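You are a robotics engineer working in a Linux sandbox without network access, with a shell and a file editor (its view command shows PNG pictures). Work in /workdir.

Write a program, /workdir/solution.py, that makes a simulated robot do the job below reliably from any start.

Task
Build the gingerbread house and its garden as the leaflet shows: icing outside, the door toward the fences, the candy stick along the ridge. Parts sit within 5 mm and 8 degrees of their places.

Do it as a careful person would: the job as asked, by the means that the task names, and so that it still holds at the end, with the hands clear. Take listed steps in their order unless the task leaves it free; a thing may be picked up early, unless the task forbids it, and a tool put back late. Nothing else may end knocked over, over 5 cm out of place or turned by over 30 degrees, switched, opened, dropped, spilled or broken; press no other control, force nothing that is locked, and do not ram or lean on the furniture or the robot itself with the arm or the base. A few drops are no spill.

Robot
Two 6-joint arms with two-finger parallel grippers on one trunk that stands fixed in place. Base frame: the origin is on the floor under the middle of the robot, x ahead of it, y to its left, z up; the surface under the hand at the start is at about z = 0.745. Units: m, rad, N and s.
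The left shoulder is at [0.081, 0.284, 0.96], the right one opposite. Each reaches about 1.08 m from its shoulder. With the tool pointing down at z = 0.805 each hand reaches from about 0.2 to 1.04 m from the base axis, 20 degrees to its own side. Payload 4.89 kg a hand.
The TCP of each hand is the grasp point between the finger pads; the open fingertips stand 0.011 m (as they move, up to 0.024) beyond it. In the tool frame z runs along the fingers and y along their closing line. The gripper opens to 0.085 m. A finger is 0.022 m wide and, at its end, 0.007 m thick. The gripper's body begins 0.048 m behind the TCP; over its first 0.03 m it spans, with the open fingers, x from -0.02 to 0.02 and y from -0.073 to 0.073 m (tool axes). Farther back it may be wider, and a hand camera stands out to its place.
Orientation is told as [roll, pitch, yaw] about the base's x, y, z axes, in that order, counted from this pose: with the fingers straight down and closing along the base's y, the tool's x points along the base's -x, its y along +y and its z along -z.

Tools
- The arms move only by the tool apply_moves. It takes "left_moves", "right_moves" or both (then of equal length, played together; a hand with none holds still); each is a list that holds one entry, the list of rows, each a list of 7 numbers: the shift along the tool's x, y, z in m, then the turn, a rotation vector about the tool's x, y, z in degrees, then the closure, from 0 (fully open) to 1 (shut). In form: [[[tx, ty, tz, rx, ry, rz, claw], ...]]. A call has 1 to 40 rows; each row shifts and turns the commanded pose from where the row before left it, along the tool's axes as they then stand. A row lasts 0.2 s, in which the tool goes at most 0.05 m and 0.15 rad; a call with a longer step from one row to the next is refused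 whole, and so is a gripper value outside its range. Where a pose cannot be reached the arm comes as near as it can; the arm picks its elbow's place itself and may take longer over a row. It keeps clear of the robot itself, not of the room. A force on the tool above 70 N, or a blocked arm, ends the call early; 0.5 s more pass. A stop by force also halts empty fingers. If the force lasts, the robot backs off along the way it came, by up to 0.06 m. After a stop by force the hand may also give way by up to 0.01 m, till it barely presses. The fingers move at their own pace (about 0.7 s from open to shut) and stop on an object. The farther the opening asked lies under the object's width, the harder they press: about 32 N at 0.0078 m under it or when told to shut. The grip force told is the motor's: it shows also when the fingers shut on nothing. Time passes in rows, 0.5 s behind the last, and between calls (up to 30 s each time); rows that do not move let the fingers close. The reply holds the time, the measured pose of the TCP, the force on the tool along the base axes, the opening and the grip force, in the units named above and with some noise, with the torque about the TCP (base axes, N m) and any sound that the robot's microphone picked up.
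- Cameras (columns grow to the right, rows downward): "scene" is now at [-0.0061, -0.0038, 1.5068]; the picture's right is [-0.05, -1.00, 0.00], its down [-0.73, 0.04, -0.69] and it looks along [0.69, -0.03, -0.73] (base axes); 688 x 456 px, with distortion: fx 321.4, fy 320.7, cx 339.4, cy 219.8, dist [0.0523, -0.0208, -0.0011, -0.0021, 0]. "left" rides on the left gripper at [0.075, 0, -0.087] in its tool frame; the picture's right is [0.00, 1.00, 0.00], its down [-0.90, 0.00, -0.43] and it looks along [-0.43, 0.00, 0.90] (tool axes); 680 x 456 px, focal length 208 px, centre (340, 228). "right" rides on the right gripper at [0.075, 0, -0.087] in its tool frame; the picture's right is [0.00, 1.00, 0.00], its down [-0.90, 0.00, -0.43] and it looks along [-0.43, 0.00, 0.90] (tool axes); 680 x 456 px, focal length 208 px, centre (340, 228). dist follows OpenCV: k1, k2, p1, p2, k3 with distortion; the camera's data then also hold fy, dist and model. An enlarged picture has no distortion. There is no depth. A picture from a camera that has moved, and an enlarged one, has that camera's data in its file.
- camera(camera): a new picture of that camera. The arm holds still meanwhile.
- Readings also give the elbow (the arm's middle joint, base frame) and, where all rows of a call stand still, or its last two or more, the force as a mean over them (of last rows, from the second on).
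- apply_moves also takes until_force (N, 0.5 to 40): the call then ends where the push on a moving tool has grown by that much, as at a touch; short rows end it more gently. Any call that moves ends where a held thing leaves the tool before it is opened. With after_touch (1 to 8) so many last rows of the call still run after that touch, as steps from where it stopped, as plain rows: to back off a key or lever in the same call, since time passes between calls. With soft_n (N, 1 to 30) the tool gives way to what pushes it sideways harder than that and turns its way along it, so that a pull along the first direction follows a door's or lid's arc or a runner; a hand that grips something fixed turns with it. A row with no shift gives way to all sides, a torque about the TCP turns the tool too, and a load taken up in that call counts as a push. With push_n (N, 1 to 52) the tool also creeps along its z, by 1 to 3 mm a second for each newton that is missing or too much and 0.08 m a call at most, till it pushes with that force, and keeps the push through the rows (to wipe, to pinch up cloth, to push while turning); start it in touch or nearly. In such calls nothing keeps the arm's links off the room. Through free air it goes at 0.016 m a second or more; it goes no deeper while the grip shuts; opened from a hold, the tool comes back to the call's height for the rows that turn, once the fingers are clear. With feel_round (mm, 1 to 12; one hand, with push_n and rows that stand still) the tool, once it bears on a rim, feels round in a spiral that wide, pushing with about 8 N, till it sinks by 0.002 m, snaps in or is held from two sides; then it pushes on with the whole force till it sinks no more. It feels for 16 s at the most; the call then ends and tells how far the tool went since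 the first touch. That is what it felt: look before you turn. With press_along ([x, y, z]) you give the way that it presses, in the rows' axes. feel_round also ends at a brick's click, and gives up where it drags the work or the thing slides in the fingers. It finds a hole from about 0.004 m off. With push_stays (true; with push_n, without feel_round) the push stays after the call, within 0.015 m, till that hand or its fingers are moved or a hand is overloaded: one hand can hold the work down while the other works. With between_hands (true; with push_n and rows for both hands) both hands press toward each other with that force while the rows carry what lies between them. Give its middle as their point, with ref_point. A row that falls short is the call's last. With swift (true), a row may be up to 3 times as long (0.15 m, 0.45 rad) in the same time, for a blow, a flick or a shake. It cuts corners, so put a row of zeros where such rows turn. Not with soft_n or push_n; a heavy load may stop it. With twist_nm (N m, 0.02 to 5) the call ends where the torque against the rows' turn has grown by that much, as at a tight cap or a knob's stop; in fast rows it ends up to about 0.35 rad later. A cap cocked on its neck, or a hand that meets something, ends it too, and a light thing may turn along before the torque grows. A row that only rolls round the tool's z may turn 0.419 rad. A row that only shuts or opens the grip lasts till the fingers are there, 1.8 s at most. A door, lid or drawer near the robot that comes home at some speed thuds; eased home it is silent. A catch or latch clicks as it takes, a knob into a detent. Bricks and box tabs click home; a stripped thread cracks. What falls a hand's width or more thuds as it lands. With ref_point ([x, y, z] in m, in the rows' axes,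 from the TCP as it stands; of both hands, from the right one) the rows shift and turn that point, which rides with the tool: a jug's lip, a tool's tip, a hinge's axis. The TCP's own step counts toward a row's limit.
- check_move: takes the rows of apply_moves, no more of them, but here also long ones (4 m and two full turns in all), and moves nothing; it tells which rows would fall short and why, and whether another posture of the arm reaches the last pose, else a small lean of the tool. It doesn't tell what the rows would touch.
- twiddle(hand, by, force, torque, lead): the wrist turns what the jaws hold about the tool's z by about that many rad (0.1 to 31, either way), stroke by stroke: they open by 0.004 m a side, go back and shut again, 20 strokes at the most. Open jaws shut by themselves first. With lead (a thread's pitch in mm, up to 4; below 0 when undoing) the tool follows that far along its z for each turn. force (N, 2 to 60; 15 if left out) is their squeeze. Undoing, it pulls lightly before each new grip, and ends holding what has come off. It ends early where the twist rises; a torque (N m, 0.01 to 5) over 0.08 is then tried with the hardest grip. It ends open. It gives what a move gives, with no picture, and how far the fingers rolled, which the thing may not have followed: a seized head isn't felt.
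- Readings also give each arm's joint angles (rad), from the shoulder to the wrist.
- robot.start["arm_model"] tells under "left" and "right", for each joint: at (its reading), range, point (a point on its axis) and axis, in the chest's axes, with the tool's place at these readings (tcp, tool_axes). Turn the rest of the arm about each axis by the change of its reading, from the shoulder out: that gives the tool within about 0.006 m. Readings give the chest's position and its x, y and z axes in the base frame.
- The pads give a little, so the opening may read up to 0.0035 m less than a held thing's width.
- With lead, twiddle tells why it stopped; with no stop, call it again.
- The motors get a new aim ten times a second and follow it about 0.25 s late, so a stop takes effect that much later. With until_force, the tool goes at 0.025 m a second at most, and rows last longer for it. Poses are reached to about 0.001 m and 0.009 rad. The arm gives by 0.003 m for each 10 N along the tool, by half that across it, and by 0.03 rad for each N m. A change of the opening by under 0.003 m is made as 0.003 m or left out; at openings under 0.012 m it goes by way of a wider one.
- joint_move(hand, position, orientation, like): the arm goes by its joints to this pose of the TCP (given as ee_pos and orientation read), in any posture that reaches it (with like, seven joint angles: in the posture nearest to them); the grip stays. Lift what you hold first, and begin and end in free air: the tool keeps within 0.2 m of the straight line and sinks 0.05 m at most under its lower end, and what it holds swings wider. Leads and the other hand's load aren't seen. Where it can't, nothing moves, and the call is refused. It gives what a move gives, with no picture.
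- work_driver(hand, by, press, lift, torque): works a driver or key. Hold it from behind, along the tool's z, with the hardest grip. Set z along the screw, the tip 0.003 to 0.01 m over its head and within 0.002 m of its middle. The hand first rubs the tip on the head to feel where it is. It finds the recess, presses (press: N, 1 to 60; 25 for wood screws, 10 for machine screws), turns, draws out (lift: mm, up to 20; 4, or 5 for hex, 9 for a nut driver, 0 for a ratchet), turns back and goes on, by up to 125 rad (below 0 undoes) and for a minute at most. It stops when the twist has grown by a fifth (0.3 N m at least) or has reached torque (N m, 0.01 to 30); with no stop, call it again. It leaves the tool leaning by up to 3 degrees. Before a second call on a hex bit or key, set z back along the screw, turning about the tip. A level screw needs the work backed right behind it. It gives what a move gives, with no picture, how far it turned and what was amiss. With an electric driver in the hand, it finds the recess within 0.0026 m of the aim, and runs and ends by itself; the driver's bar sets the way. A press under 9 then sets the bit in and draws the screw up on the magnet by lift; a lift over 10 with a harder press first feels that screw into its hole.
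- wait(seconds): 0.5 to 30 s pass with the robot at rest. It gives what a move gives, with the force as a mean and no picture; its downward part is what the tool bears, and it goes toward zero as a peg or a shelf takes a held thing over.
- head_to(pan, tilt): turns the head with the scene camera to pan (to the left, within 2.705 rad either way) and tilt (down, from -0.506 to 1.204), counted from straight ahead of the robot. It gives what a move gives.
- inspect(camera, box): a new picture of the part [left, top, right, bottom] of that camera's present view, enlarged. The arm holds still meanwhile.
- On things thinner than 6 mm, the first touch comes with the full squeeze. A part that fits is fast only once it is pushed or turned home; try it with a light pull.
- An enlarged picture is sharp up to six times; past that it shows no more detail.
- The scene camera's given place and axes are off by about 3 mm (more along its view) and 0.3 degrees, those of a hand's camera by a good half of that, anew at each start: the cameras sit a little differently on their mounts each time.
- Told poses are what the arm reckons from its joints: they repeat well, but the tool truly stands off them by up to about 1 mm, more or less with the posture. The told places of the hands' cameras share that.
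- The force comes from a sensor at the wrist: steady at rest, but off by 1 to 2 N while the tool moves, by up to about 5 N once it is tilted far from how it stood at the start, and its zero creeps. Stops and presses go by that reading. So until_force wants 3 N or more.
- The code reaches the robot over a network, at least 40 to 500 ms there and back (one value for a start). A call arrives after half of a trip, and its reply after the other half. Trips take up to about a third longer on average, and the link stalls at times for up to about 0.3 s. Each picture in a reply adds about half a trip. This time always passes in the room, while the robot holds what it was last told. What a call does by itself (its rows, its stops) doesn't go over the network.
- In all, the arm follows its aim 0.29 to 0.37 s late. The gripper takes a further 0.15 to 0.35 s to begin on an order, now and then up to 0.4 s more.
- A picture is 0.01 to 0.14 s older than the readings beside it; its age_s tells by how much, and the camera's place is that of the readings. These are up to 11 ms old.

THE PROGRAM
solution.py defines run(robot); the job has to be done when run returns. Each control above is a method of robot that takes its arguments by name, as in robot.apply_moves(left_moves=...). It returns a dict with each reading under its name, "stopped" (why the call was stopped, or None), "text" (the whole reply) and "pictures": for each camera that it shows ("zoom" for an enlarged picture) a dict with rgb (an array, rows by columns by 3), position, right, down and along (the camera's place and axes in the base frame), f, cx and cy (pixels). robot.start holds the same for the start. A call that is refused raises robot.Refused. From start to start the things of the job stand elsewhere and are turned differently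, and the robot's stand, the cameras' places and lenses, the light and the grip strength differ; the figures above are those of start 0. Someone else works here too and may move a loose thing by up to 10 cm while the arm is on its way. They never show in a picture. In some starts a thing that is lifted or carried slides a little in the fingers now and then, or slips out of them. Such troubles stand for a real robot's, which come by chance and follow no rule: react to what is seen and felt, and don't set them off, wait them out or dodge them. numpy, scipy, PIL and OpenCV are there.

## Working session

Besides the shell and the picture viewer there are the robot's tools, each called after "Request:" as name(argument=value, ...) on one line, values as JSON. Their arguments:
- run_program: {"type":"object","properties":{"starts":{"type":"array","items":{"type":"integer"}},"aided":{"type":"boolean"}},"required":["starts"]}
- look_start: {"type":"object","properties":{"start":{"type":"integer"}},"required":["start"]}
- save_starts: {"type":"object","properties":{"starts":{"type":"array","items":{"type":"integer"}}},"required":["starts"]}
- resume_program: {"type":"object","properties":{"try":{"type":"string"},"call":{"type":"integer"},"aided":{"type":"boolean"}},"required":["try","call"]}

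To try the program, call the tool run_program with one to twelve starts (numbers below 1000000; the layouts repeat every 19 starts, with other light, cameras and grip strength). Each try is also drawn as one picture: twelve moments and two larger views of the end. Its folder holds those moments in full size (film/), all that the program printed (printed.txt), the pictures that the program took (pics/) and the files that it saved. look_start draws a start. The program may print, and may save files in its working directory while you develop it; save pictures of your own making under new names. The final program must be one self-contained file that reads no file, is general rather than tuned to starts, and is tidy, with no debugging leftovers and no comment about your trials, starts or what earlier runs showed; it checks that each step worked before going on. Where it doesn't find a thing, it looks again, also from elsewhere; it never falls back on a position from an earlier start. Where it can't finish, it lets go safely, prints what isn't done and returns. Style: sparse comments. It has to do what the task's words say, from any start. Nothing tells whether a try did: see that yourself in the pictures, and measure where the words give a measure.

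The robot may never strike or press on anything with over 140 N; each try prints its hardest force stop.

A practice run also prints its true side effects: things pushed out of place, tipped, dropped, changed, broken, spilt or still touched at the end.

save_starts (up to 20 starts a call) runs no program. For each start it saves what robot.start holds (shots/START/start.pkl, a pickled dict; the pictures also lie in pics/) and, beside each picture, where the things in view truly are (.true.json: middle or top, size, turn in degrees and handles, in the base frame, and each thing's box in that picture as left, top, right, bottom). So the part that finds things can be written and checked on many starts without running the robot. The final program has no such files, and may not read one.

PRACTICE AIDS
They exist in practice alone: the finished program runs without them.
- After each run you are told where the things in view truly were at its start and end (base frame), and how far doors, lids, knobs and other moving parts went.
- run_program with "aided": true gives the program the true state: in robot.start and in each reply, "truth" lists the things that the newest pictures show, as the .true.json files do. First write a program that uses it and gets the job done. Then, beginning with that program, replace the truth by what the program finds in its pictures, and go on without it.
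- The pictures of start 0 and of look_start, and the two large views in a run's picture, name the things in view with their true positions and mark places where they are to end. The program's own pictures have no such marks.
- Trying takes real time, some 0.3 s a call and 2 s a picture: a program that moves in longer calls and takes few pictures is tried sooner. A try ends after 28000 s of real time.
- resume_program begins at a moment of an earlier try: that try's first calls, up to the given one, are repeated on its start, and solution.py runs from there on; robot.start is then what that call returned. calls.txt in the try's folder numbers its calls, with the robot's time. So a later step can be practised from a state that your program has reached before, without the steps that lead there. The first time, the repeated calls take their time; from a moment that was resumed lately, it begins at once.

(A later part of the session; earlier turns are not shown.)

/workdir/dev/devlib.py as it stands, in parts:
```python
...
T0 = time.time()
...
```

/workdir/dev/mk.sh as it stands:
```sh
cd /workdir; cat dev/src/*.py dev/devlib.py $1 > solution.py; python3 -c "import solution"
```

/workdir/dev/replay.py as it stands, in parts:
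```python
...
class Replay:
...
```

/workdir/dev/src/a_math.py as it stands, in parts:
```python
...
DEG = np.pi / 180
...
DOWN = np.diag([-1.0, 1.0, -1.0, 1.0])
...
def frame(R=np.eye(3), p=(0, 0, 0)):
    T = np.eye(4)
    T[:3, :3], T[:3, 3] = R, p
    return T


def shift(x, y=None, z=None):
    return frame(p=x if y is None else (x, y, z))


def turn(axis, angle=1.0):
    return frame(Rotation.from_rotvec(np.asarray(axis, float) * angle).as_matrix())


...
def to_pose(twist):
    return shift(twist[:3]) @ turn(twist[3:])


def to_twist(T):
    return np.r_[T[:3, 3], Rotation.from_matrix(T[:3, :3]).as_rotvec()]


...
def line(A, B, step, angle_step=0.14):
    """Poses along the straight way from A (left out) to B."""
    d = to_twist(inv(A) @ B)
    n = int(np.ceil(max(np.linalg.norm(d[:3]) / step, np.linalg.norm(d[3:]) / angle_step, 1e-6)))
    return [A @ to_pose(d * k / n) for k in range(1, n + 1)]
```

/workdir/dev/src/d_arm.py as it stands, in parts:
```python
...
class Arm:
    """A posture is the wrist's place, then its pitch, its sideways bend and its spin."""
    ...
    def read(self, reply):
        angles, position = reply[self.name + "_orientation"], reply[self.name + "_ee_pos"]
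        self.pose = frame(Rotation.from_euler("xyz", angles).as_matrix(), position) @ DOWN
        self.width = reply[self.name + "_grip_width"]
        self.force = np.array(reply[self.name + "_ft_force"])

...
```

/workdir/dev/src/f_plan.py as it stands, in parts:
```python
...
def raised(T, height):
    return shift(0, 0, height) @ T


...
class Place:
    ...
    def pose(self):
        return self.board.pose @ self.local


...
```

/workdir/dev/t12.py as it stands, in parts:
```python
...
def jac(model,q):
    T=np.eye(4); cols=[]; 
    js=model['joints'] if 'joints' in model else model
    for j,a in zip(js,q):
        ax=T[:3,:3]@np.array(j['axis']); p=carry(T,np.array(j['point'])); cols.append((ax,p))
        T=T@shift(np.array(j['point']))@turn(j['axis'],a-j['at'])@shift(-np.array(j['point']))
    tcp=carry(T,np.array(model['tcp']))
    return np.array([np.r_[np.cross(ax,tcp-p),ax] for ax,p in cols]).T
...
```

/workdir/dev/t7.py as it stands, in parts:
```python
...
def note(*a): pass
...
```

```bash
cd /workdir; python3 - <<'E'
s=open('dev/t12.py').read()
s=s.replace("js=model['joints'] if 'joints' in model else model","js=[dict(axis=a,point=p,at=t) for a,p,t in zip(model['axis'],model['point'],model['at'])]")
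open('dev/t12.py','w').write(s)
E
python3 dev/t12.py 015_start5 28 | cut -c1-220
```

```text
29 l 2 cmd [  0.47  -0.8  -12.74] err [ 0.33  0.   -0.26]  dq [ 1.4 18.7  6.9 20.2  0.  -1.4] eq [-0.  -1.6  5.6 11.3 -0.3  2.8]
32 l 1 cmd [-0.56  0.13  0.23] err [-0.54  0.07 -0.23]  dq [ -0.9   1.1  -4.5 -10.5  -1.2  -3.7] eq [ -0.8   2.5  -6.1 -13.   -1.3  -4.9]
33 l 1 cmd [ 0.32 -0.04  0.14] err [0.98 0.14 0.16]  dq [ 0.5 -1.5  3.6  7.8  0.8  3. ] eq [-1.2 -0.4  1.7  6.3 -3.4 -2.7]
34 l 1 cmd [-0.46 -0.1  -0.04] err [-0.84  0.2   0.04]  dq [ 0.9 -0.4  0.5 -0.7  2.4  2.8] eq [-1.5 -2.3  3.8  2.3 -2.4 -3.4]
35 l 11 cmd [  0.54  -0.27 -41.9 ] err [-0.24  0.07 -0.  ]  dq [ 2.1 61.4 29.2 89.3  3.9  5.2] eq [ 0.3 -0.4  0.6  0.3  1.3  5.2]
36 l 6 cmd [ 0.24 -0.07 -5.  ] err [-0.54  0.27  0.4 ]  dq [-0.3  7.5  3.2 10.7 -1.3 -5.2] eq [-0.1 -1.5  1.3 -0.1  1.3  4.8]
37 l 1 cmd [0. 0. 0.] err [-0.   0.  -0.1]  dq [ 0.  0. -0. -0. -0.  0.] eq [-0.   0.1  0.1  0.2  0.  -0. ]
38 l 5 cmd [ 0. -0. 16.] err [-0.  -0.2  0.2]  dq [  0.  -21.9 -13.6 -35.5   0.    0. ] eq [ 0.3 -0.3 -0.2 -0.4  0.   0.3]
44 l 1 cmd [ 0.15 -0.32 -3.91] err [-0.05  0.22 -0.09]  dq [ 1.3  6.6 -0.5  3.6  2.8  1.7] eq [-1.2 -1.4  3.4  4.6 -2.8 -1.7]
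47 l 3 cmd [-0.    0.    9.79] err [-0.5   0.1  -0.79]  dq [  0.  -12.1  -8.4 -20.5   0.    0. ] eq [-0.2  0.9 -0.1 -2.  -1.1 -0.2]
48 l 1 cmd [0.15 0.18 0.79] err [ 0.35 -0.08  0.41]  dq [ 0.6  0.3 -3.5 -5.8  2.7  1.1] eq [ 1.6  0.8 -2.6 -2.1  4.8 -0.8]
49 l 1 cmd [-0.21  0.05 -0.25] err [ 0.21 -0.05  0.25]  dq [-1.  -0.5  1.5  1.3 -2.9  0.5] eq [ 1.   0.5 -1.6 -1.3  2.9  1.5]
50 l 1 cmd [-0.21  0.05 -0.25] err [ 0.21 -0.05  0.25]  dq [-1.  -0.5  1.6  1.3 -2.9 -0.7] eq [ 1.   0.5 -1.6 -1.3  2.9  0.7]
51 l 1 cmd [-0.21  0.05 -0.25] err [ 0.21 -0.05  0.25]  dq [-1.  -0.4  1.6  1.3 -2.9 -0.7] eq [-2.8  1.5 -5.  -9.4 -7.8 -3.1]
52 l 1 cmd [-0.21  0.05 -0.25] err [ 0.11 -0.05 -0.75]  dq [ 1.3 -1.   3.6  6.1  3.5  1.5] eq [-0.1 -0.6  4.8  9.1 -0.4 -0.4]
55 l 3 cmd [ 0.   -0.    9.89] err [-0.8   0.1  -0.79]  dq [ -0.  -12.1  -8.6 -20.7  -0.   -0. ] eq [ -0.8   2.3  -4.1 -10.3  -3.2  -0.8]
58 l 1 cmd [-0.57  0.27  0.89] err [ 0.37 -0.07  0.21]  dq [-0.2 -4.7  7.4  9.2 -0.4  0.3] eq [ 1.   0.4 -0.9  0.5  3.2  0.5]
59 l 1 cmd [-0.22  0.04 -0.13] err [ 0.22 -0.04  0.13]  dq [-0.6 -0.2  0.6 -0.3 -1.9 -0.3] eq [ 0.6  0.2 -0.6  0.3  1.9  0.3]
60 l 1 cmd [-0.22  0.04 -0.13] err [-0.88 -0.04 -0.17]  dq [-0.6 -0.2  0.6 -0.3 -1.9 -0.3] eq [-1.6 -3.5  8.   9.2 -6.2  0.1]
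61 l 1 cmd [0.44 0.04 0.05] err [ 0.86 -0.04  0.35]  dq [ 0.7  2.  -4.6 -5.6  2.9 -0.2] eq [ 1.5  1.6 -3.8 -2.3  5.5  0.4]
62 l 1 cmd [-0.34  0.04 -0.19] err [ 0.24 -0.14  0.09]  dq [-0.6 -0.2  0.5 -0.9 -2.1 -0.3] eq [ 0.8  0.2 -0.3  1.1  2.1  0.5]
65 l 3 cmd [ 0.    0.   10.09] err [-0.4  -0.2   0.01]  dq [ -0.  -12.4  -8.7 -21.1   0.   -0. ] eq [-2.5 -0.5  0.  -2.6 -8.3 -2.5]
66 l 1 cmd [ 2.63 -0.25 -0.01] err [-0.13  0.05 -0.09]  dq [ 0.7  4.5 -7.1 -0.4  5.5 -0.8] eq [-1.9  0.1 -0.5 -2.6 -5.5 -0.4]
67 l 1 cmd [ 0.08 -0.03  0.05] err [ 0.02  0.03 -0.15]  dq [ 1.2 -0.   0.3  1.5  3.3  0.3] eq [3.  0.4 0.3 2.5 8.6 3.9]
68 l 1 cmd [ 0.02 -0.03  0.11] err [-0.12  0.03 -0.11]  dq [-1.3 -0.3 -0.1 -0.9 -3.8 -2.3] eq [ 0.7 -0.3  1.3  2.2  2.   1.6]
71 l 3 cmd [ 0.   -0.   10.09] err [-0.3   0.3   0.01]  dq [ -0.  -12.3  -8.8 -21.1  -0.   -0. ] eq [ -1.2   2.7  -8.  -15.9  -2.9  -1.2]
72 l 1 cmd [-1.02 -0.89 -0.01] err [ 0.02 -0.11  0.11]  dq [ 2.7 -2.3  5.7  8.7  2.5  6.1] eq [ 0.8 -1.1  2.7  5.3  2.  -2.7]
75 l 3 cmd [-0.    0.   10.19] err [-0.4   0.1  -0.39]  dq [  0.  -12.5  -8.8 -21.3   0.    0. ] eq [-1.4  1.4 -3.  -7.5 -4.3 -1.4]
78 l 1 cmd [-0.15  2.25  2.08] err [ 0.15 -0.05 -0.08]  dq [ -3.1 -12.6  22.   30.   -0.4  -1.4] eq [-0.1  1.2 -2.5 -3.5 -0.1  6.1]
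79 l 1 cmd [-0.09  0.03  0.05] err [ 0.09 -0.13 -0.05]  dq [ 0.  -0.7  1.5  2.1  0.1 -3.7] eq [-0.   0.8 -1.6 -2.1 -0.4 -5.3]
81 l 3 cmd [-0.    0.   -3.52] err [-0.1  -0.1   3.32]  dq [ 0.   4.6  2.7  7.3 -0.   0. ] eq [ 0.6 -5.2 -0.1 -2.5  1.1  1.5]
82 l 1 cmd [ 0. -0.  0.] err [0. 0. 0.]  dq [ 0.  0. -0. -0. -0.  0.] eq [-0. -0.  0.  0.  0. -0.]
83 l 6 cmd [ 0.    0.   46.71] err [-0.2   0.7  -3.31]  dq [  -0.   -52.2  -48.8 -101.1   -0.    -0. ] eq [-0.8  2.5  5.4  8.  -0.  -0.8]
```

```bash
cd /workdir; cat > dev/t13.py <<'E'
exec(open('/workdir/dev/replay.py').read())
def P(r,n): return frame(Rotation.from_euler('xyz',r[n+'_orientation']).as_matrix(),r[n+'_ee_pos'])@DOWN
R=Replay(sys.argv[1]); last=R.start; C={n:P(last,n) for n in('left','right')}
tw=lambda A,B: np.r_[B[:3,3]-A[:3,3],Rotation.from_matrix(B[:3,:3]@A[:3,:3].T).as_rotvec()]*1e3
for k,(name,kw,r) in enumerate(R.L):
    if name=='apply_moves':
        n='left' if 'left_moves' in kw else 'right'; T0=P(last,n); T=T0
        for row in kw[n+'_moves'][0]: D=to_pose(np.r_[row[:3],np.array(row[3:6])*DEG]); T=T@D; C[n]=C[n]@D
        M=P(r,n)
        if r['stopped']: C[n]=M
        if int(sys.argv[2])<=k<int(sys.argv[3]): print(k,n[0],len(kw[n+'_moves'][0]),'S' if r['stopped'] else ' ','cmd',tw(T0,T).round(1),'moved',tw(T0,M).round(1),'persist err',tw(C[n],M).round(1))
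    if 'left_ee_pos' in r: last=r
E
python3 dev/t13.py 015_start5 0 84 | sed 's/  */ /g'
```

```text
1 l 5 cmd [-132.1 112.3 32.4 0. 0. -0. ] moved [-132. 112.2 32.1 -5. -0. 2. ] persist err [ 0.1 -0.1 -0.3 -5. -0. 2. ]
2 r 12 cmd [-170.5 -443.9 88.5 0. -0. 0. ] moved [-170.3 -443.5 88.8 5. 0. 2. ] persist err [0.2 0.5 0.3 5. 0. 2. ]
9 l 19 cmd [ 220.3 -453.1 -151. 9.7 2.1 1395.3] moved [ 219.6 -453.2 -150.8 8.2 -3. 1393. ] persist err [-0.1 -0.5 0.9 -2. -0.5 -0.3]
11 l 19 cmd [ 40. -83.2 91.1 -1.6 3.1 -1831. ] moved [ 39.9 -82.6 91.1 1.5 4.7 -1829. ] persist err [-0.3 0.3 1.1 0.7 -1.8 1.7]
13 l 19 cmd [ -88.7 -24.5 -90. -0.8 3.4 -1833.8] moved [ -88. -24.7 -89.7 1.5 3.9 -1835. ] persist err [ 0.5 0. 1.2 2.2 -3.1 0.4]
15 l 22 cmd [-171.8 560.7 149.7 -2.3 -1.1 2269. ] moved [-172.4 561.5 148. 2.3 3.9 2266. ] persist err [-0.8 0.4 0.2 0.2 1.9 -2.6]
16 r 22 cmd [ 168.3 578. -152.2 -0.3 1.1 2291.7] moved [ 168.3 577.6 -153.7 -3.5 4.4 2290. ] persist err [ 0.2 0.3 -0.3 -1.4 -0.3 -1.7]
18 r 19 cmd [ 88.2 -20.1 93.5 4.8 -5.6 -1826.8] moved [ 88. -20.6 94.2 7.5 -3.8 -1828. ] persist err [-0.1 -0.2 0.4 1.3 -1.2 -2.9]
20 r 19 cmd [ -36.4 -83.8 -90.7 -1.1 3.1 -1830.8] moved [ -36.1 -83.9 -90.3 -3.1 4.1 -1827. ] persist err [ 0. -0. 0.7 0.9 0.8 0.9]
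22 r 19 cmd [-220.6 -473.5 149.6 1.7 -1.4 1365. ] moved [-221.3 -472.6 149.2 2.2 -5.9 1365. ] persist err [-0.1 0.5 0. 3.9 -2.2 0.9]
27 l 15 cmd [ 285. -110.6 -176.5 2. -6.1 -1520.4] moved [ 285.9 -110.6 -175.5 2.5 -5.4 -1517. ] persist err [-0.3 -0. 0.4 2.9 2.1 0.8]
29 l 2 cmd [ 0.5 -0.8 -12.7 -1. 5.2 -2.8] moved [ 0.8 -0.8 -13. 0.1 -2. -0. ] persist err [ 0. 0. 0.1 4. -5.1 3.6]
32 l 1 cmd [-0.6 0.1 0.2 -2.6 6.8 -2.8] moved [-1.1 0.2 0. -5.8 15.7 -7. ] persist err [-0.5 0.1 -0.1 0.9 3.9 -0.6]
33 l 1 cmd [ 0.3 -0. 0.1 1.9 -5.4 2.5] moved [ 1.3 0.1 0.3 -0.5 -11. 1. ] persist err [ 0.5 0.2 0. -1.5 -1.8 -2.1]
34 l 1 cmd [-0.5 -0.1 -0. 2.2 1.2 1.9] moved [-1.3 0.1 0. 0. 0. 0. ] persist err [-0.4 0.4 0.1 -3.7 -3. -4. ]
35 l 11 cmd [ 0.5 -0.3 -41.9 3.6 2. 3.1] moved [ 0.3 -0.2 -41.9 4.9 2.2 8. ] persist err [-0.5 0.3 0.1 -2.4 -2.8 0.9]
36 l 6 cmd [ 0.2 -0.1 -5. -1.3 -0.2 -4.9] moved [-0.3 0.2 -4.6 0. 0. 0. ] persist err [-1. 0.6 0.5 -1.1 -2.6 5.7]
37 l 1 cmd [0. 0. 0. 0. 0. 0.] moved [ 0. 0. -0.1 0. 0. 0. ] persist err [-1. 0.6 0.4 -1.1 -2.6 5.7]
38 l 5 cmd [ 0. -0. 16. 0. 0. 0.] moved [ 0. -0.2 16.2 0. 0. 0. ] persist err [-1.1 0.4 0.6 -1.1 -2.6 5.7]
39 l 25 cmd [ -81.1 -385.8 110.9 -0.6 0.6 -1682. ] moved [ -82.3 -385.8 109.6 -3.2 4.8 -1683.2] persist err [-0.4 0.1 -0.5 0.2 1.6 4.6]
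41 l 14 cmd [ 6.1 -0.1 -103.7 0.4 -17.3 1.2] moved [ 6.1 0.8 -102.6 0. -17. 2. ] persist err [-0.6 1. 0.6 -0.2 1.8 5.4]
44 l 1 cmd [ 0.1 -0.3 -3.9 3.5 1.2 0.4] moved [ 0.1 -0.1 -4. 0. 0. 0. ] persist err [-0.6 1.2 0.5 -3.7 0.7 4.9]
45 l 14 S cmd [ 0. -0.2 -15.9 3.5 1.2 0.4] moved [ 0.5 -0.4 -9.7 -0.1 -1. -0. ] persist err [0. 0. 0. 0. 0. 0.]
46 l 6 S cmd [ 0. -0. -6.2 -0. 0. -0. ] moved [-0.1 -0.1 0. -0.1 -2. 0. ] persist err [0. 0. 0. 0. 0. 0.]
47 l 3 cmd [-0. 0. 9.8 -0. 0. -0. ] moved [-0.5 0.1 9. 0.2 3. 0. ] persist err [-0.5 0.1 -0.8 0.2 3. 0. ]
48 l 1 cmd [0.1 0.2 0.8 3.5 1.2 0.4] moved [ 0.5 0.1 1.2 8. -0.5 -1.9] persist err [-0.1 0. -0.4 4.7 1.3 -2.3]
49 l 1 cmd [-0.2 0. -0.2 -2.7 1. 1.4] moved [ 0. 0. 0. 0. -0. 2.] persist err [ 0.1 -0. -0.1 7.3 0.4 -1.7]
50 l 1 cmd [-0.2 0. -0.2 -2.7 1. 0.2] moved [0. 0. 0. 0. 0. 0.] persist err [ 0.3 -0.1 0.1 10. -0.6 -1.9]
51 l 1 cmd [-0.2 0. -0.2 -2.7 1. 0.2] moved [ 0. 0. 0. -7.5 9.4 -0.1] persist err [ 0.5 -0.1 0.4 5.3 7.8 -2.3]
52 l 1 cmd [-0.2 0. -0.2 1.8 -4.7 0.3] moved [-0.1 0. -1. -0.5 -9. 0. ] persist err [ 0.6 -0.2 -0.4 2.9 3.5 -2.5]
53 l 13 S cmd [ -0.3 0.1 -15.4 3.5 1.2 0.4] moved [ 0.1 -0.5 -9.2 8. -0.5 -1.9] persist err [0. 0. 0. 0. 0. 0.]
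54 l 6 S cmd [-0. 0. -6.2 0. -0. 0. ] moved [ 0.1 0.2 -0.1 -1.1 -1.9 -0. ] persist err [0. 0. 0. 0. 0. 0.]
55 l 3 cmd [ 0. -0. 9.9 -0. 0. -0. ] moved [-0.8 0.1 9.1 0.5 9. -0. ] persist err [-0.8 0.1 -0.8 0.5 9. -0. ]
58 l 1 cmd [-0.6 0.3 0.9 -3. -5.7 0.5] moved [-0.2 0.2 1.1 -0.5 -8. -0. ] persist err [-0.4 0. -0.6 3. 6.7 -0.4]
59 l 1 cmd [-0.2 0. -0.1 -1.5 1.4 0.3] moved [0. 0. 0. 0. 0. 0.] persist err [-0.2 -0. -0.4 4.5 5.4 -0.7]
60 l 1 cmd [-0.2 0. -0.1 -1.5 1.4 0.3] moved [-1.1 0. -0.3 -9. -0.5 1.9] persist err [-1.1 -0. -0.6 -3. 3.5 0.9]
61 l 1 cmd [ 0.4 0. 0.1 3.9 1.6 -0.9] moved [ 1.3 0. 0.4 9. -0.5 -1.9] persist err [-0.2 -0.1 -0.3 2. 1.4 -0.1]
62 l 1 cmd [-0.3 0. -0.2 -1.5 2. 0.3] moved [-0.1 -0.1 -0.1 0. 0. 0. ] persist err [ 0. -0.2 -0.2 3.5 -0.6 -0.4]
63 l 14 S cmd [ -0.5 0.2 -16.2 -2.4 3.3 0.5] moved [ -0.9 0.7 -10. 0.5 9. -0. ] persist err [0. 0. 0. 0. 0. 0.]
64 l 6 S cmd [-0. 0. -6.2 0. -0. 0. ] moved [ 0.2 -0.2 -0.3 -0.4 -7. 2. ] persist err [0. 0. 0. 0. 0. 0.]
65 l 3 cmd [ 0. 0. 10.1 -0. -0. 0. ] moved [-0.4 -0.2 10.1 -6.7 5.4 -0.1] persist err [-0.4 -0.2 0. -6.7 5.4 -0.1]
66 l 1 cmd [ 2.6 -0.2 -0. 4.1 -4.1 -1.5] moved [ 2.5 -0.2 -0.1 0. 0. 0. ] persist err [ -0.5 -0.2 -0.1 -10.8 9.5 1.4]
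67 l 1 cmd [ 0.1 -0. 0.1 2.5 -2.5 -0.9] moved [ 0.1 0. -0.1 9.6 -7.6 0.1] persist err [-0.5 -0.1 -0.2 -3.8 4.4 2.4]
68 l 1 cmd [ 0. -0. 0.1 -3.3 2.1 -1. ] moved [-0.1 0. 0. -2. 0.1 -0. ] persist err [-0.6 -0.1 -0.3 -2.5 2.5 3.3]
69 l 14 S cmd [ 0.1 -0. -15.8 -3.4 3.3 -1.6] moved [ 0.3 0.1 -9.7 -4.7 5.3 -7.1] persist err [0. 0. 0. 0. 0. 0.]
70 l 6 S cmd [-0. 0. -6.1 -0. -0. -0. ] moved [ 0.1 -0.3 -0.2 -0.4 -7. 2. ] persist err [0. 0. 0. 0. 0. 0.]
71 l 3 cmd [ 0. -0. 10.1 -0. 0. 0. ] moved [-0.3 0.3 10.1 1.7 10.9 0. ] persist err [-0.3 0.3 0. 1.7 10.9 0. ]
72 l 1 cmd [-1. -0.9 -0. 0. -5.9 3.5] moved [ -1. -1. 0.1 0.4 -10. 0. ] persist err [-0.3 0.2 0.1 2.1 6.8 -3.5]
73 l 14 S cmd [ -0. 0.1 -16.1 -0.4 4.1 3.5] moved [ 0.5 -0.1 -10.2 -2.1 -0.9 -0. ] persist err [0. 0. 0. 0. 0. 0.]
74 l 5 S cmd [-0. 0. -5.9 -0. 0. 0. ] moved [-0.1 -0.1 -0.1 1.8 -3.1 2. ] persist err [0. 0. 0. 0. 0. 0.]
75 l 3 cmd [-0. 0. 10.2 -0. 0. 0. ] moved [-0.4 0.1 9.8 -1.6 7.1 -0. ] persist err [-0.4 0.1 -0.4 -1.6 7.1 -0. ]
78 l 1 cmd [ -0.1 2.2 2.1 -8.6 -18.7 1.6] moved [ 0. 2.2 2. -7.9 -16.6 7.8] persist err [-0.2 0.1 -0.5 -1. 9.2 6.2]
79 l 1 cmd [-0.1 0. 0. -0.3 -1.3 -3.7] moved [ 0. -0.1 0. -0. -0. -9. ] persist err [-0.2 -0.1 -0.5 -0.6 10.5 0.9]
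80 l 14 S cmd [ -0.1 0.1 -15.9 -0.6 -2.1 2.8] moved [ 0.8 -0.2 -12.4 -0.1 -2. 0. ] persist err [0. 0. 0. 0. 0. 0.]
81 l 3 cmd [-0. 0. -3.5 0. 0. -0. ] moved [-0.1 -0.1 -0.2 -0.2 -3. 1. ] persist err [-0.1 -0.1 3.3 -0.2 -3. 1. ]
82 l 1 cmd [ 0. -0. 0. -0. 0. -0.] moved [0. 0. 0. 0. 0. 0.] persist err [-0.1 -0.1 3.3 -0.2 -3. 1. ]
83 l 6 cmd [ 0. 0. 46.7 -0. 0. 0. ] moved [-0.2 0.7 43.4 0. 0. 0. ] persist err [-0.4 0.6 0. -0.2 -3. 1. ]
```

```bash
cd /workdir; cat > dev/ex6.py <<'E'

def run(robot):
    arm = Arm(robot, 'left'); rng = np.random.default_rng(1)
    C = arm.pose.copy()
    def rows(poses, **o):
        nonlocal C
        way = [C] + poses
        R = [[*map(float, d[:3]), *map(float, d[3:] / DEG), 0.7] for d in (to_twist(inv(a) @ b) for a, b in zip(way, way[1:]))]
        r = robot.apply_moves(left_moves=[R], **o); arm.read(r); C = poses[-1]
        if r['stopped']: C = arm.pose.copy(); note('STOP')
        return np.r_[arm.pose[:3, 3] - C[:3, 3], Rotation.from_matrix(arm.pose[:3, :3] @ C[:3, :3].T).as_rotvec()] * 1e3
    H = shift(0.66, 0.02, 0.97) @ turn(Z, -1.5) @ DOWN
    rows(line(C, H, 0.04))
    for rep in range(7):
        for step, o in ((0.001, dict(until_force=4)), (0.0024, dict(until_force=4)), (0.005, dict(until_force=4)), (0.0024, {}), (0.006, {})):
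            T = shift(*rng.uniform(-0.003, 0.003, 2), 0) @ H
            e = [rows(line(C, T, 0.006))]
            for k in (1, 2):
                e.append(rows(line(C, raised(T, -0.00719 * k), step), **o))
            note(step, int(bool(o)), *[x.round(1) for x in e])
E
sh dev/mk.sh dev/ex6.py
```

```text
(no output)
```

Request:
run_program(starts=[0,1])

```text
start 0: the program ran to its end; ended at 194 s after 106 calls; force stops 0; side effects: none; picture: runs/016_start0/film.png
truly, at the start (base frame, m): slotted house base middle [0.751, -0.052, 0.753], turned -98.0 degrees; door gable middle [0.745, 0.311, 0.802], turned -94.0 degrees; window gable middle [0.81, 0.306, 0.802], turned -94.0 degrees; gingerbread side middle [0.68, 0.316, 0.778], turned -94.0 degrees; gingerbread side middle [0.615, 0.321, 0.778], turned -94.0 degrees; gingerbread tree middle [0.799, 0.171, 0.79], turned -94.0 degrees; gingerbread tree middle [0.734, 0.176, 0.79], turned -94.0 degrees; red lollipop middle [0.702, 0.221, 0.762], turned 159.0 degrees; red lollipop middle [0.58, 0.143, 0.762], turned -174.0 degrees; gingerbread man middle [0.669, 0.181, 0.784], turned -94.0 degrees; gingerbread fence middle [0.574, -0.288, 0.769], turned -90.0 degrees; gingerbread fence middle [0.573, -0.393, 0.769], turned -90.0 degrees; gingerbread roof middle [0.709, -0.271, 0.761], turned -90.0 degrees; gingerbread roof middle [0.708, -0.376, 0.761], turned -90.0 degrees; candy stick middle [0.707, -0.452, 0.765], turned -90.0 degrees; roof board middle [0.663, -0.349, 0.755], turned -90.0 degrees
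truly, at the end (base frame, m): slotted house base middle [0.751, -0.052, 0.753], turned -98.0 degrees; door gable middle [0.745, 0.311, 0.802], turned -94.0 degrees; window gable middle [0.81, 0.306, 0.802], turned -94.0 degrees; gingerbread side middle [0.68, 0.316, 0.778], turned -94.0 degrees; gingerbread side middle [0.615, 0.321, 0.778], turned -94.0 degrees; gingerbread tree middle [0.799, 0.171, 0.79], turned -94.0 degrees; gingerbread tree middle [0.734, 0.176, 0.79], turned -94.0 degrees; red lollipop middle [0.702, 0.221, 0.762], turned 159.0 degrees; red lollipop middle [0.58, 0.143, 0.762], turned -174.0 degrees; gingerbread man middle [0.669, 0.181, 0.784], turned -94.0 degrees; gingerbread fence middle [0.574, -0.288, 0.769], turned -90.0 degrees; gingerbread fence middle [0.573, -0.393, 0.769], turned -90.0 degrees; gingerbread roof middle [0.709, -0.271, 0.761], turned -90.0 degrees; gingerbread roof middle [0.708, -0.376, 0.761], turned -90.0 degrees; candy stick middle [0.707, -0.452, 0.765], turned -90.0 degrees; gable board middle [0.706, 0.264, 0.753], turned -94.0 degrees

start 1: the program ran to its end; ended at 156 s after 106 calls; force stops 0; side effects: none; picture: runs/016_start1/film.png
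truly, at the start (base frame, m): slotted house base middle [0.701, -0.058, 0.753], turned -93.0 degrees; door gable middle [0.685, 0.295, 0.802], turned -90.0 degrees; window gable middle [0.75, 0.295, 0.802], turned -90.0 degrees; gingerbread side middle [0.62, 0.295, 0.778], turned -90.0 degrees; gingerbread side middle [0.555, 0.295, 0.778], turned -90.0 degrees; gingerbread tree middle [0.75, 0.16, 0.79], turned -90.0 degrees; gingerbread tree middle [0.685, 0.16, 0.79], turned -90.0 degrees; red lollipop middle [0.53, -0.013, 0.756], turned 61.0 degrees; red lollipop middle [0.629, 0.106, 0.756], turned -83.0 degrees; gingerbread man middle [0.62, 0.16, 0.784], turned -90.0 degrees; gingerbread fence middle [0.524, -0.29, 0.769], turned -90.0 degrees; gingerbread fence middle [0.524, -0.395, 0.769], turned -90.0 degrees; gingerbread roof middle [0.659, -0.272, 0.761], turned -90.0 degrees; gingerbread roof middle [0.659, -0.377, 0.761], turned -90.0 degrees; candy stick middle [0.659, -0.453, 0.765], turned -90.0 degrees; gable board middle [0.65, 0.245, 0.753], turned -90.0 degrees
truly, at the end (base frame, m): slotted house base middle [0.701, -0.058, 0.753], turned -93.0 degrees; door gable middle [0.685, 0.295, 0.802], turned -90.0 degrees; window gable middle [0.75, 0.295, 0.802], turned -90.0 degrees; gingerbread side middle [0.62, 0.295, 0.778], turned -90.0 degrees; gingerbread side middle [0.555, 0.295, 0.778], turned -90.0 degrees; gingerbread tree middle [0.75, 0.16, 0.79], turned -90.0 degrees; gingerbread tree middle [0.685, 0.16, 0.79], turned -90.0 degrees; red lollipop middle [0.53, -0.013, 0.756], turned 61.0 degrees; red lollipop middle [0.629, 0.106, 0.756], turned -83.0 degrees; gingerbread man middle [0.62, 0.16, 0.784], turned -90.0 degrees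; gingerbread fence middle [0.524, -0.29, 0.769], turned -90.0 degrees; gingerbread fence middle [0.524, -0.395, 0.769], turned -90.0 degrees; gingerbread roof middle [0.659, -0.272, 0.761], turned -90.0 degrees; gingerbread roof middle [0.659, -0.377, 0.761], turned -90.0 degrees; candy stick middle [0.659, -0.453, 0.765], turned -90.0 degrees; gable board middle [0.65, 0.245, 0.753], turned -90.0 degrees
```

```bash
cd /workdir; for s in 0 1; do sort -s -k1,2 runs/016_start$s/log.txt | sed 's/  */ /g'; echo; done
```

```text
0.001 1 [0.2 0.1 0. 3. 0.2 3. ] [ 0.1 -0. 0.3 5. 0.4 3. ] [ 0.3 -0. 0.5 3. 0.2 3. ]
0.001 1 [ 0.4 -0.3 0.5 3. 0.2 3. ] [ 0.2 -0.6 0.6 5. 0.4 3. ] [ 0.2 -0.2 0.5 5. 0.4 3. ]
0.001 1 [ 0.4 -0.5 -0.2 5. 0.4 3. ] [ 0.7 -0.6 -0.2 5. 0.4 3. ] [ 0.7 -0.7 0.4 5. 0.4 3. ]
0.001 1 [ 0.2 -0.6 0.6 5. 0.4 3. ] [ 0.2 -0.4 0.3 5. 0.4 3. ] [ 0.3 -0.6 0.3 5. 0.4 3. ]
0.001 1 [ 0.5 -0.3 0.1 3. 0.2 3. ] [ 0.5 -0.1 0.6 5. 0.4 3. ] [ 0.6 -0.1 -0. 3. 0.2 3. ]
0.001 1 [ 0.9 -0.4 -0.2 3. 0.2 3. ] [ 1.1 -0.3 0.4 5. 0.4 3. ] [ 0.9 -0.5 0.2 5. 0.4 3. ]
0.001 1 [1. 0.1 0.4 5. 0.4 3. ] [1.2 0.3 0.7 5. 0.4 3. ] [1.2 0.6 0.6 5. 0.4 3. ]
0.0024 0 [ 0.2 -0.3 0.4 5. 0.4 3. ] [ 0.2 -0.6 0.6 5. 0.4 3. ] [ 0.1 -0.6 0.1 5. 0.4 3. ]
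0.0024 0 [ 0.6 -0.5 -0.2 3. 0.2 3. ] [ 0.4 -0.4 0.2 5. 0.4 3. ] [ 0.7 -0.2 0.9 3. 0.2 3. ]
0.0024 0 [ 0.8 -0.6 -0.1 5. 0.4 3. ] [ 1. -0.5 0.2 5. 0.4 3. ] [ 0.9 -0.3 0.1 5. 0.4 3. ]
0.0024 0 [ 0.4 -0.3 0.2 5. 0.4 3. ] [ 0.3 -0.2 0.3 5. 0.4 3. ] [ 0.5 -0.1 -0.1 3. 0.2 3. ]
0.0024 0 [ 0.3 -0.5 0.1 3. 0.2 3. ] [ 0.5 -0.4 0.1 5. 0.4 3. ] [ 0.6 -0.3 0.7 3. 0.2 3. ]
0.0024 0 [0.1 0.4 0.1 3. 0.2 3. ] [0.3 0.3 0.4 5. 0.4 3. ] [ 0.6 0.2 -0. 5. 0.4 3. ]
0.0024 0 [-0.2 0.3 0.2 3. 0.2 3. ] [-0.3 -0. 0.3 5. 0.4 3. ] [0. 0.2 0.5 3. 0.2 3. ]
0.0024 1 [-0.3 0.3 0.4 3. 0.2 3. ] [-0.1 -0.1 0.7 5. 0.4 3. ] [ 0. -0.3 0.3 3. 0.2 3. ]
0.0024 1 [ 0.6 -0.7 0.4 3. 0.2 3. ] [0.6 0.1 0.2 5. 0.4 3. ] [ 0.6 -0. 0.1 3. 0.2 3. ]
0.0024 1 [ 0.3 -0.7 0. 3. 0.2 3. ] [ 0.2 -0.6 0.1 5. 0.4 3. ] [ 0.6 -0.6 0.1 3. 0.2 3. ]
0.0024 1 [ 0.6 -0.2 0. 3. 0.2 3. ] [ 0.8 -0.2 0.6 5. 0.4 3. ] [ 0.7 -0.4 0.3 3. 0.2 3. ]
0.0024 1 [ 0.3 -0.7 0.3 5. 0.4 3. ] [ 0.5 -0.5 0.4 5. 0.4 3. ] [ 0.6 -0.8 -0.1 5. 0.4 3. ]
0.0024 1 [ 0.4 -0.1 -0.3 3. 0.2 3. ] [ 0.2 -0.1 0.1 5. 0.4 3. ] [ 0.5 -0.2 0.7 3. 0.2 3. ]
0.0024 1 [ 0.5 -0.2 0.1 3. 0.2 3. ] [ 0.3 -0.1 0.5 5. 0.4 3. ] [ 0.4 -0.2 0.5 3. 0.2 3. ]
0.005 1 [0.7 0.2 0.2 3. 0.2 3. ] [ 0.5 -0. -0.2 5. 0.4 3. ] [ 0.5 -0.2 0.4 3. 0.2 3. ]
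0.005 1 [ 0.6 -0.2 0.6 3. 0.2 3. ] [0.6 0.1 0.3 5. 0.4 3. ] [ 0.6 -0.1 1.1 3. 0.2 3. ]
0.005 1 [ 0.2 -0.7 0. 5. 0.4 3. ] [ 0.2 -0.8 0.5 5. 0.4 3. ] [ 0.1 -0.6 0.2 5. 0.4 3. ]
0.005 1 [ 0.6 -0.9 0.1 3. 0.2 3. ] [ 0.6 -0.4 0.2 5. 0.4 3. ] [ 0.5 -0.3 0.6 3. 0.2 3. ]
0.005 1 [ 0.3 -0.4 0.6 3. 0.2 3. ] [ 0.3 -0.6 0.1 5. 0.4 3. ] [ 0.3 -0.4 0.5 5. 0.4 3. ]
0.005 1 [ 0.1 -0.6 -0.1 5. 0.4 3. ] [ 0.5 -0.3 0.3 5. 0.4 3. ] [ 0.2 -0.5 -0.1 3. 0.2 3. ]
0.005 1 [-0.1 0.4 0.4 5. 0.4 3. ] [-0. 0.3 -0. 5. 0.4 3. ] [-0.1 0.5 0.5 5. 0.4 3. ]
0.006 0 [-0.2 -0.3 -0.1 5. 0.4 3. ] [ 0.1 -0.1 0.4 5. 0.4 3. ] [-0.1 -0.1 -0. 5. 0.4 3. ]
0.006 0 [ 0.4 -0.3 0.5 3. 0.2 3. ] [ 0.2 -0.4 0.8 5. 0.4 3. ] [ 0.2 -0.4 0.4 3. 0.2 3. ]
0.006 0 [ 0.6 -0.7 0. 3. 0.2 3. ] [ 0.4 -1. 0.1 5. 0.4 3. ] [ 1. -0. 0.4 3. 0.2 3. ]
0.006 0 [ 0.3 -0.5 0. 5. 0.4 3. ] [ 0.3 -0.5 -0.2 5. 0.4 3. ] [ 0.2 -0.5 0.6 5. 0.4 3. ]
0.006 0 [ 0.5 -0.6 0. 3. 0.2 3. ] [ 0.5 -0.5 0.2 5. 0.4 3. ] [ 0.7 -0.5 0.8 3. 0.2 3. ]
0.006 0 [0.2 0.1 0. 5. 0.4 3. ] [0.2 0.2 0.6 5. 0.4 3. ] [ 0.3 0.5 -0.3 5. 0.4 3. ]
0.006 0 [0.6 0.2 0.5 3. 0.2 3. ] [0.3 0.1 0.3 5. 0.4 3. ] [0.7 0.1 0.5 3. 0.2 3. ]

0.001 1 [ 0.1 0.3 -0.3 -2.1 1.8 4. ] [ 0. 0.2 -0.1 -2.1 1.8 4. ] [ 0.3 0.5 0.1 -2.1 1.8 4. ]
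0.001 1 [ 0.5 0.2 0.2 -2. -0.1 4. ] [ 0.3 0.4 -0.4 -0.1 2. 4. ] [ 0.7 0.3 -0.1 -2.1 1.8 4. ]
0.001 1 [ 0.7 0.2 0.1 -2. -0.1 4. ] [ 0.8 0. -0.6 -0.1 2. 4. ] [ 1.1 -0.1 -0.3 -2.1 1.8 4. ]
0.001 1 [ 0.4 0.2 -0.6 -2. -0.1 4. ] [ 0.3 0.2 -0.5 -0.1 2. 4. ] [ 0.3 0.3 -0.5 -2.1 1.8 4. ]
0.001 1 [ 0.8 0.1 -0.3 -2. -0.1 4. ] [ 0.6 0.1 -0.3 -2.1 1.8 4. ] [ 0.9 0.1 -0.2 -2.1 1.8 4. ]
0.001 1 [ 0.6 -0.1 -0.2 -2. -0.1 4. ] [ 0.3 0.2 -0.1 -2.1 1.8 4. ] [ 0.6 0.2 -0. -2.1 1.8 4. ]
0.001 1 [ 0.4 0.8 0.5 -2. -0.1 4. ] [ 0.2 0.6 -0.6 -2.1 1.8 4. ] [ 0.4 0.6 -0. -2.1 1.8 4. ]
0.0024 0 [ 0.1 0. -0.4 -2. -0.1 4. ] [ 0.2 0. -0.2 -0.1 2. 4. ] [ 0.1 -0.2 -0. -2.1 1.8 4. ]
0.0024 0 [ 0.3 0.1 -0.2 -2. -0.1 4. ] [ 0.5 0.4 -0. -2.1 1.8 4. ] [ 0.7 0.3 -0. -2. -0.1 4. ]
0.0024 0 [ 0.5 0. -0.4 -2. -0.1 4. ] [ 0.4 -0.1 -0. -0.1 2. 4. ] [ 0.6 -0.1 -0.5 -2.1 1.8 4. ]
0.0024 0 [-0. -0.2 -0.1 -2. -0.1 4. ] [ 0.1 -0.2 0.2 -2.1 1.8 4. ] [ 0.4 -0.3 0.2 -2. -0.1 4. ]
0.0024 0 [ 1.1 0.3 -0.1 -2. -0.1 4. ] [ 0.7 0.2 -0.3 -0.1 2. 4. ] [ 0.7 0.1 -0.1 -2. -0.1 4. ]
0.0024 0 [ 0.6 0.3 -0.2 -2. -0.1 4. ] [ 0.2 0.4 -0.3 -0.1 2. 4. ] [ 0.5 0.3 -0.6 -2.1 1.8 4. ]
0.0024 0 [-0.1 0.4 -0.7 -2. -0.1 4. ] [-0.1 0.8 -0. -2.1 1.8 4. ] [ 0. 0.8 -0.1 -2. -0.1 4. ]
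0.0024 1 [ 0.2 0.3 -0.3 -2. -0.1 4. ] [ 0.3 0.5 -0. -2.1 1.8 4. ] [ 0.4 0.4 -0.2 -2.1 1.8 4. ]
0.0024 1 [ 0.2 1. -0.3 -2. -0.1 4. ] [ 0. 0.7 -0.1 -2.1 1.8 4. ] [ 0.4 0.4 -0.4 -2. -0.1 4. ]
0.0024 1 [ 1.1 0.6 -0.5 -2. -0.1 4. ] [ 0.8 0.5 -0.3 -2.1 1.8 4. ] [ 1.1 0.4 0.2 -2. -0.1 4. ]
0.0024 1 [ 0.9 0.1 -0.4 -2. -0.1 4. ] [ 0.8 0.3 -0.2 -0.1 2. 4. ] [ 0.9 0.1 -0.8 -2. -0.1 4. ]
0.0024 1 [ 0.8 -0.2 -0.5 -2. -0.1 4. ] [ 0.8 0. -0.3 -0.1 2. 4. ] [ 0.8 -0.1 -0.2 -2.1 1.8 4. ]
0.0024 1 [ 0.6 0.1 -0.4 -2. -0.1 4. ] [ 0.5 0.2 -0.1 -2.1 1.8 4. ] [ 1. 0.1 -0.3 -2. -0.1 4. ]
0.0024 1 [ 0.2 1. -0.5 -2. -0.1 4. ] [ 0. 1.1 -0.2 -0.1 2. 4. ] [ 0.4 0.8 0.3 -2. -0.1 4. ]
0.005 1 [ 0.3 -0.1 -0.2 -2. -0.1 4. ] [ 0.6 -0. -0.5 -0.1 2. 4. ] [ 0.4 -0. -0. -2. -0.1 4. ]
0.005 1 [ 0.2 0.6 0.2 -2. -0.1 4. ] [ 0.3 0.5 -0.5 -0.1 2. 4. ] [ 0.6 0.7 -0. -2. -0.1 4. ]
0.005 1 [ 0.7 0.3 -0.5 -2. -0.1 4. ] [ 0.8 0.2 -0.2 -0.1 2. 4. ] [ 0.7 0.2 -0.3 -2.1 1.8 4. ]
0.005 1 [ 0.6 0.3 -0.2 -2. -0.1 4. ] [ 0.7 0.4 -0. -0.1 2. 4. ] [ 0.8 0.4 -0.3 -2. -0.1 4. ]
0.005 1 [ 0.6 0.4 -0.1 -2. -0.1 4. ] [ 0.5 0.6 -0.4 -0.1 2. 4. ] [ 0.5 0.1 -0. -2.1 1.8 4. ]
0.005 1 [ 0.4 0.4 -0.1 -2. -0.1 4. ] [ 0.4 0.5 -0.4 -0.1 2. 4. ] [ 0.7 0.5 0.1 -2. -0.1 4. ]
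0.005 1 [ 0.6 0.9 -0.1 -2. -0.1 4. ] [ 0.8 1. -0.2 -0.1 2. 4. ] [ 0.6 1.1 -0.4 -2.1 1.8 4. ]
0.006 0 [ 0.1 0.3 -0.4 -2. -0.1 4. ] [ 0.2 0.1 -0.5 -0.1 2. 4. ] [ 0.3 0.2 0.1 -2.1 1.8 4. ]
0.006 0 [ 0.1 0.1 -0.3 -2. -0.1 4. ] [ 0.7 0.1 -0.6 -0.1 2. 4. ] [ 1.2 0.1 0.4 -2. -0.1 4. ]
0.006 0 [ 0.3 0.6 -0.1 -2. -0.1 4. ] [ 0.2 0.7 -0.1 -2.1 1.8 4. ] [ 0.4 0.7 -0.4 -2.1 1.8 4. ]
0.006 0 [ 0.9 -0.1 -0.5 -2. -0.1 4. ] [ 0.6 -0.2 -0.3 -0.1 2. 4. ] [ 0.6 0.2 -0. -2.1 1.8 4. ]
0.006 0 [ 0.5 -0.2 -0.6 -2. -0.1 4. ] [ 0.6 -0.2 -0. -2.1 1.8 4. ] [ 1. -0.1 -0.3 -2. -0.1 4. ]
0.006 0 [ 0.6 0.1 -0.2 -2. -0.1 4. ] [ 0.3 0.1 -0.7 -0.1 2. 4. ] [ 0.5 0.4 -0. -2.1 1.8 4. ]
0.006 0 [-0.1 0.8 -0.3 -2. -0.1 4. ] [ 0.3 0.8 -0. -0.1 2. 4. ] [ 0.8 0.8 0.4 -2. -0.1 4. ]
```

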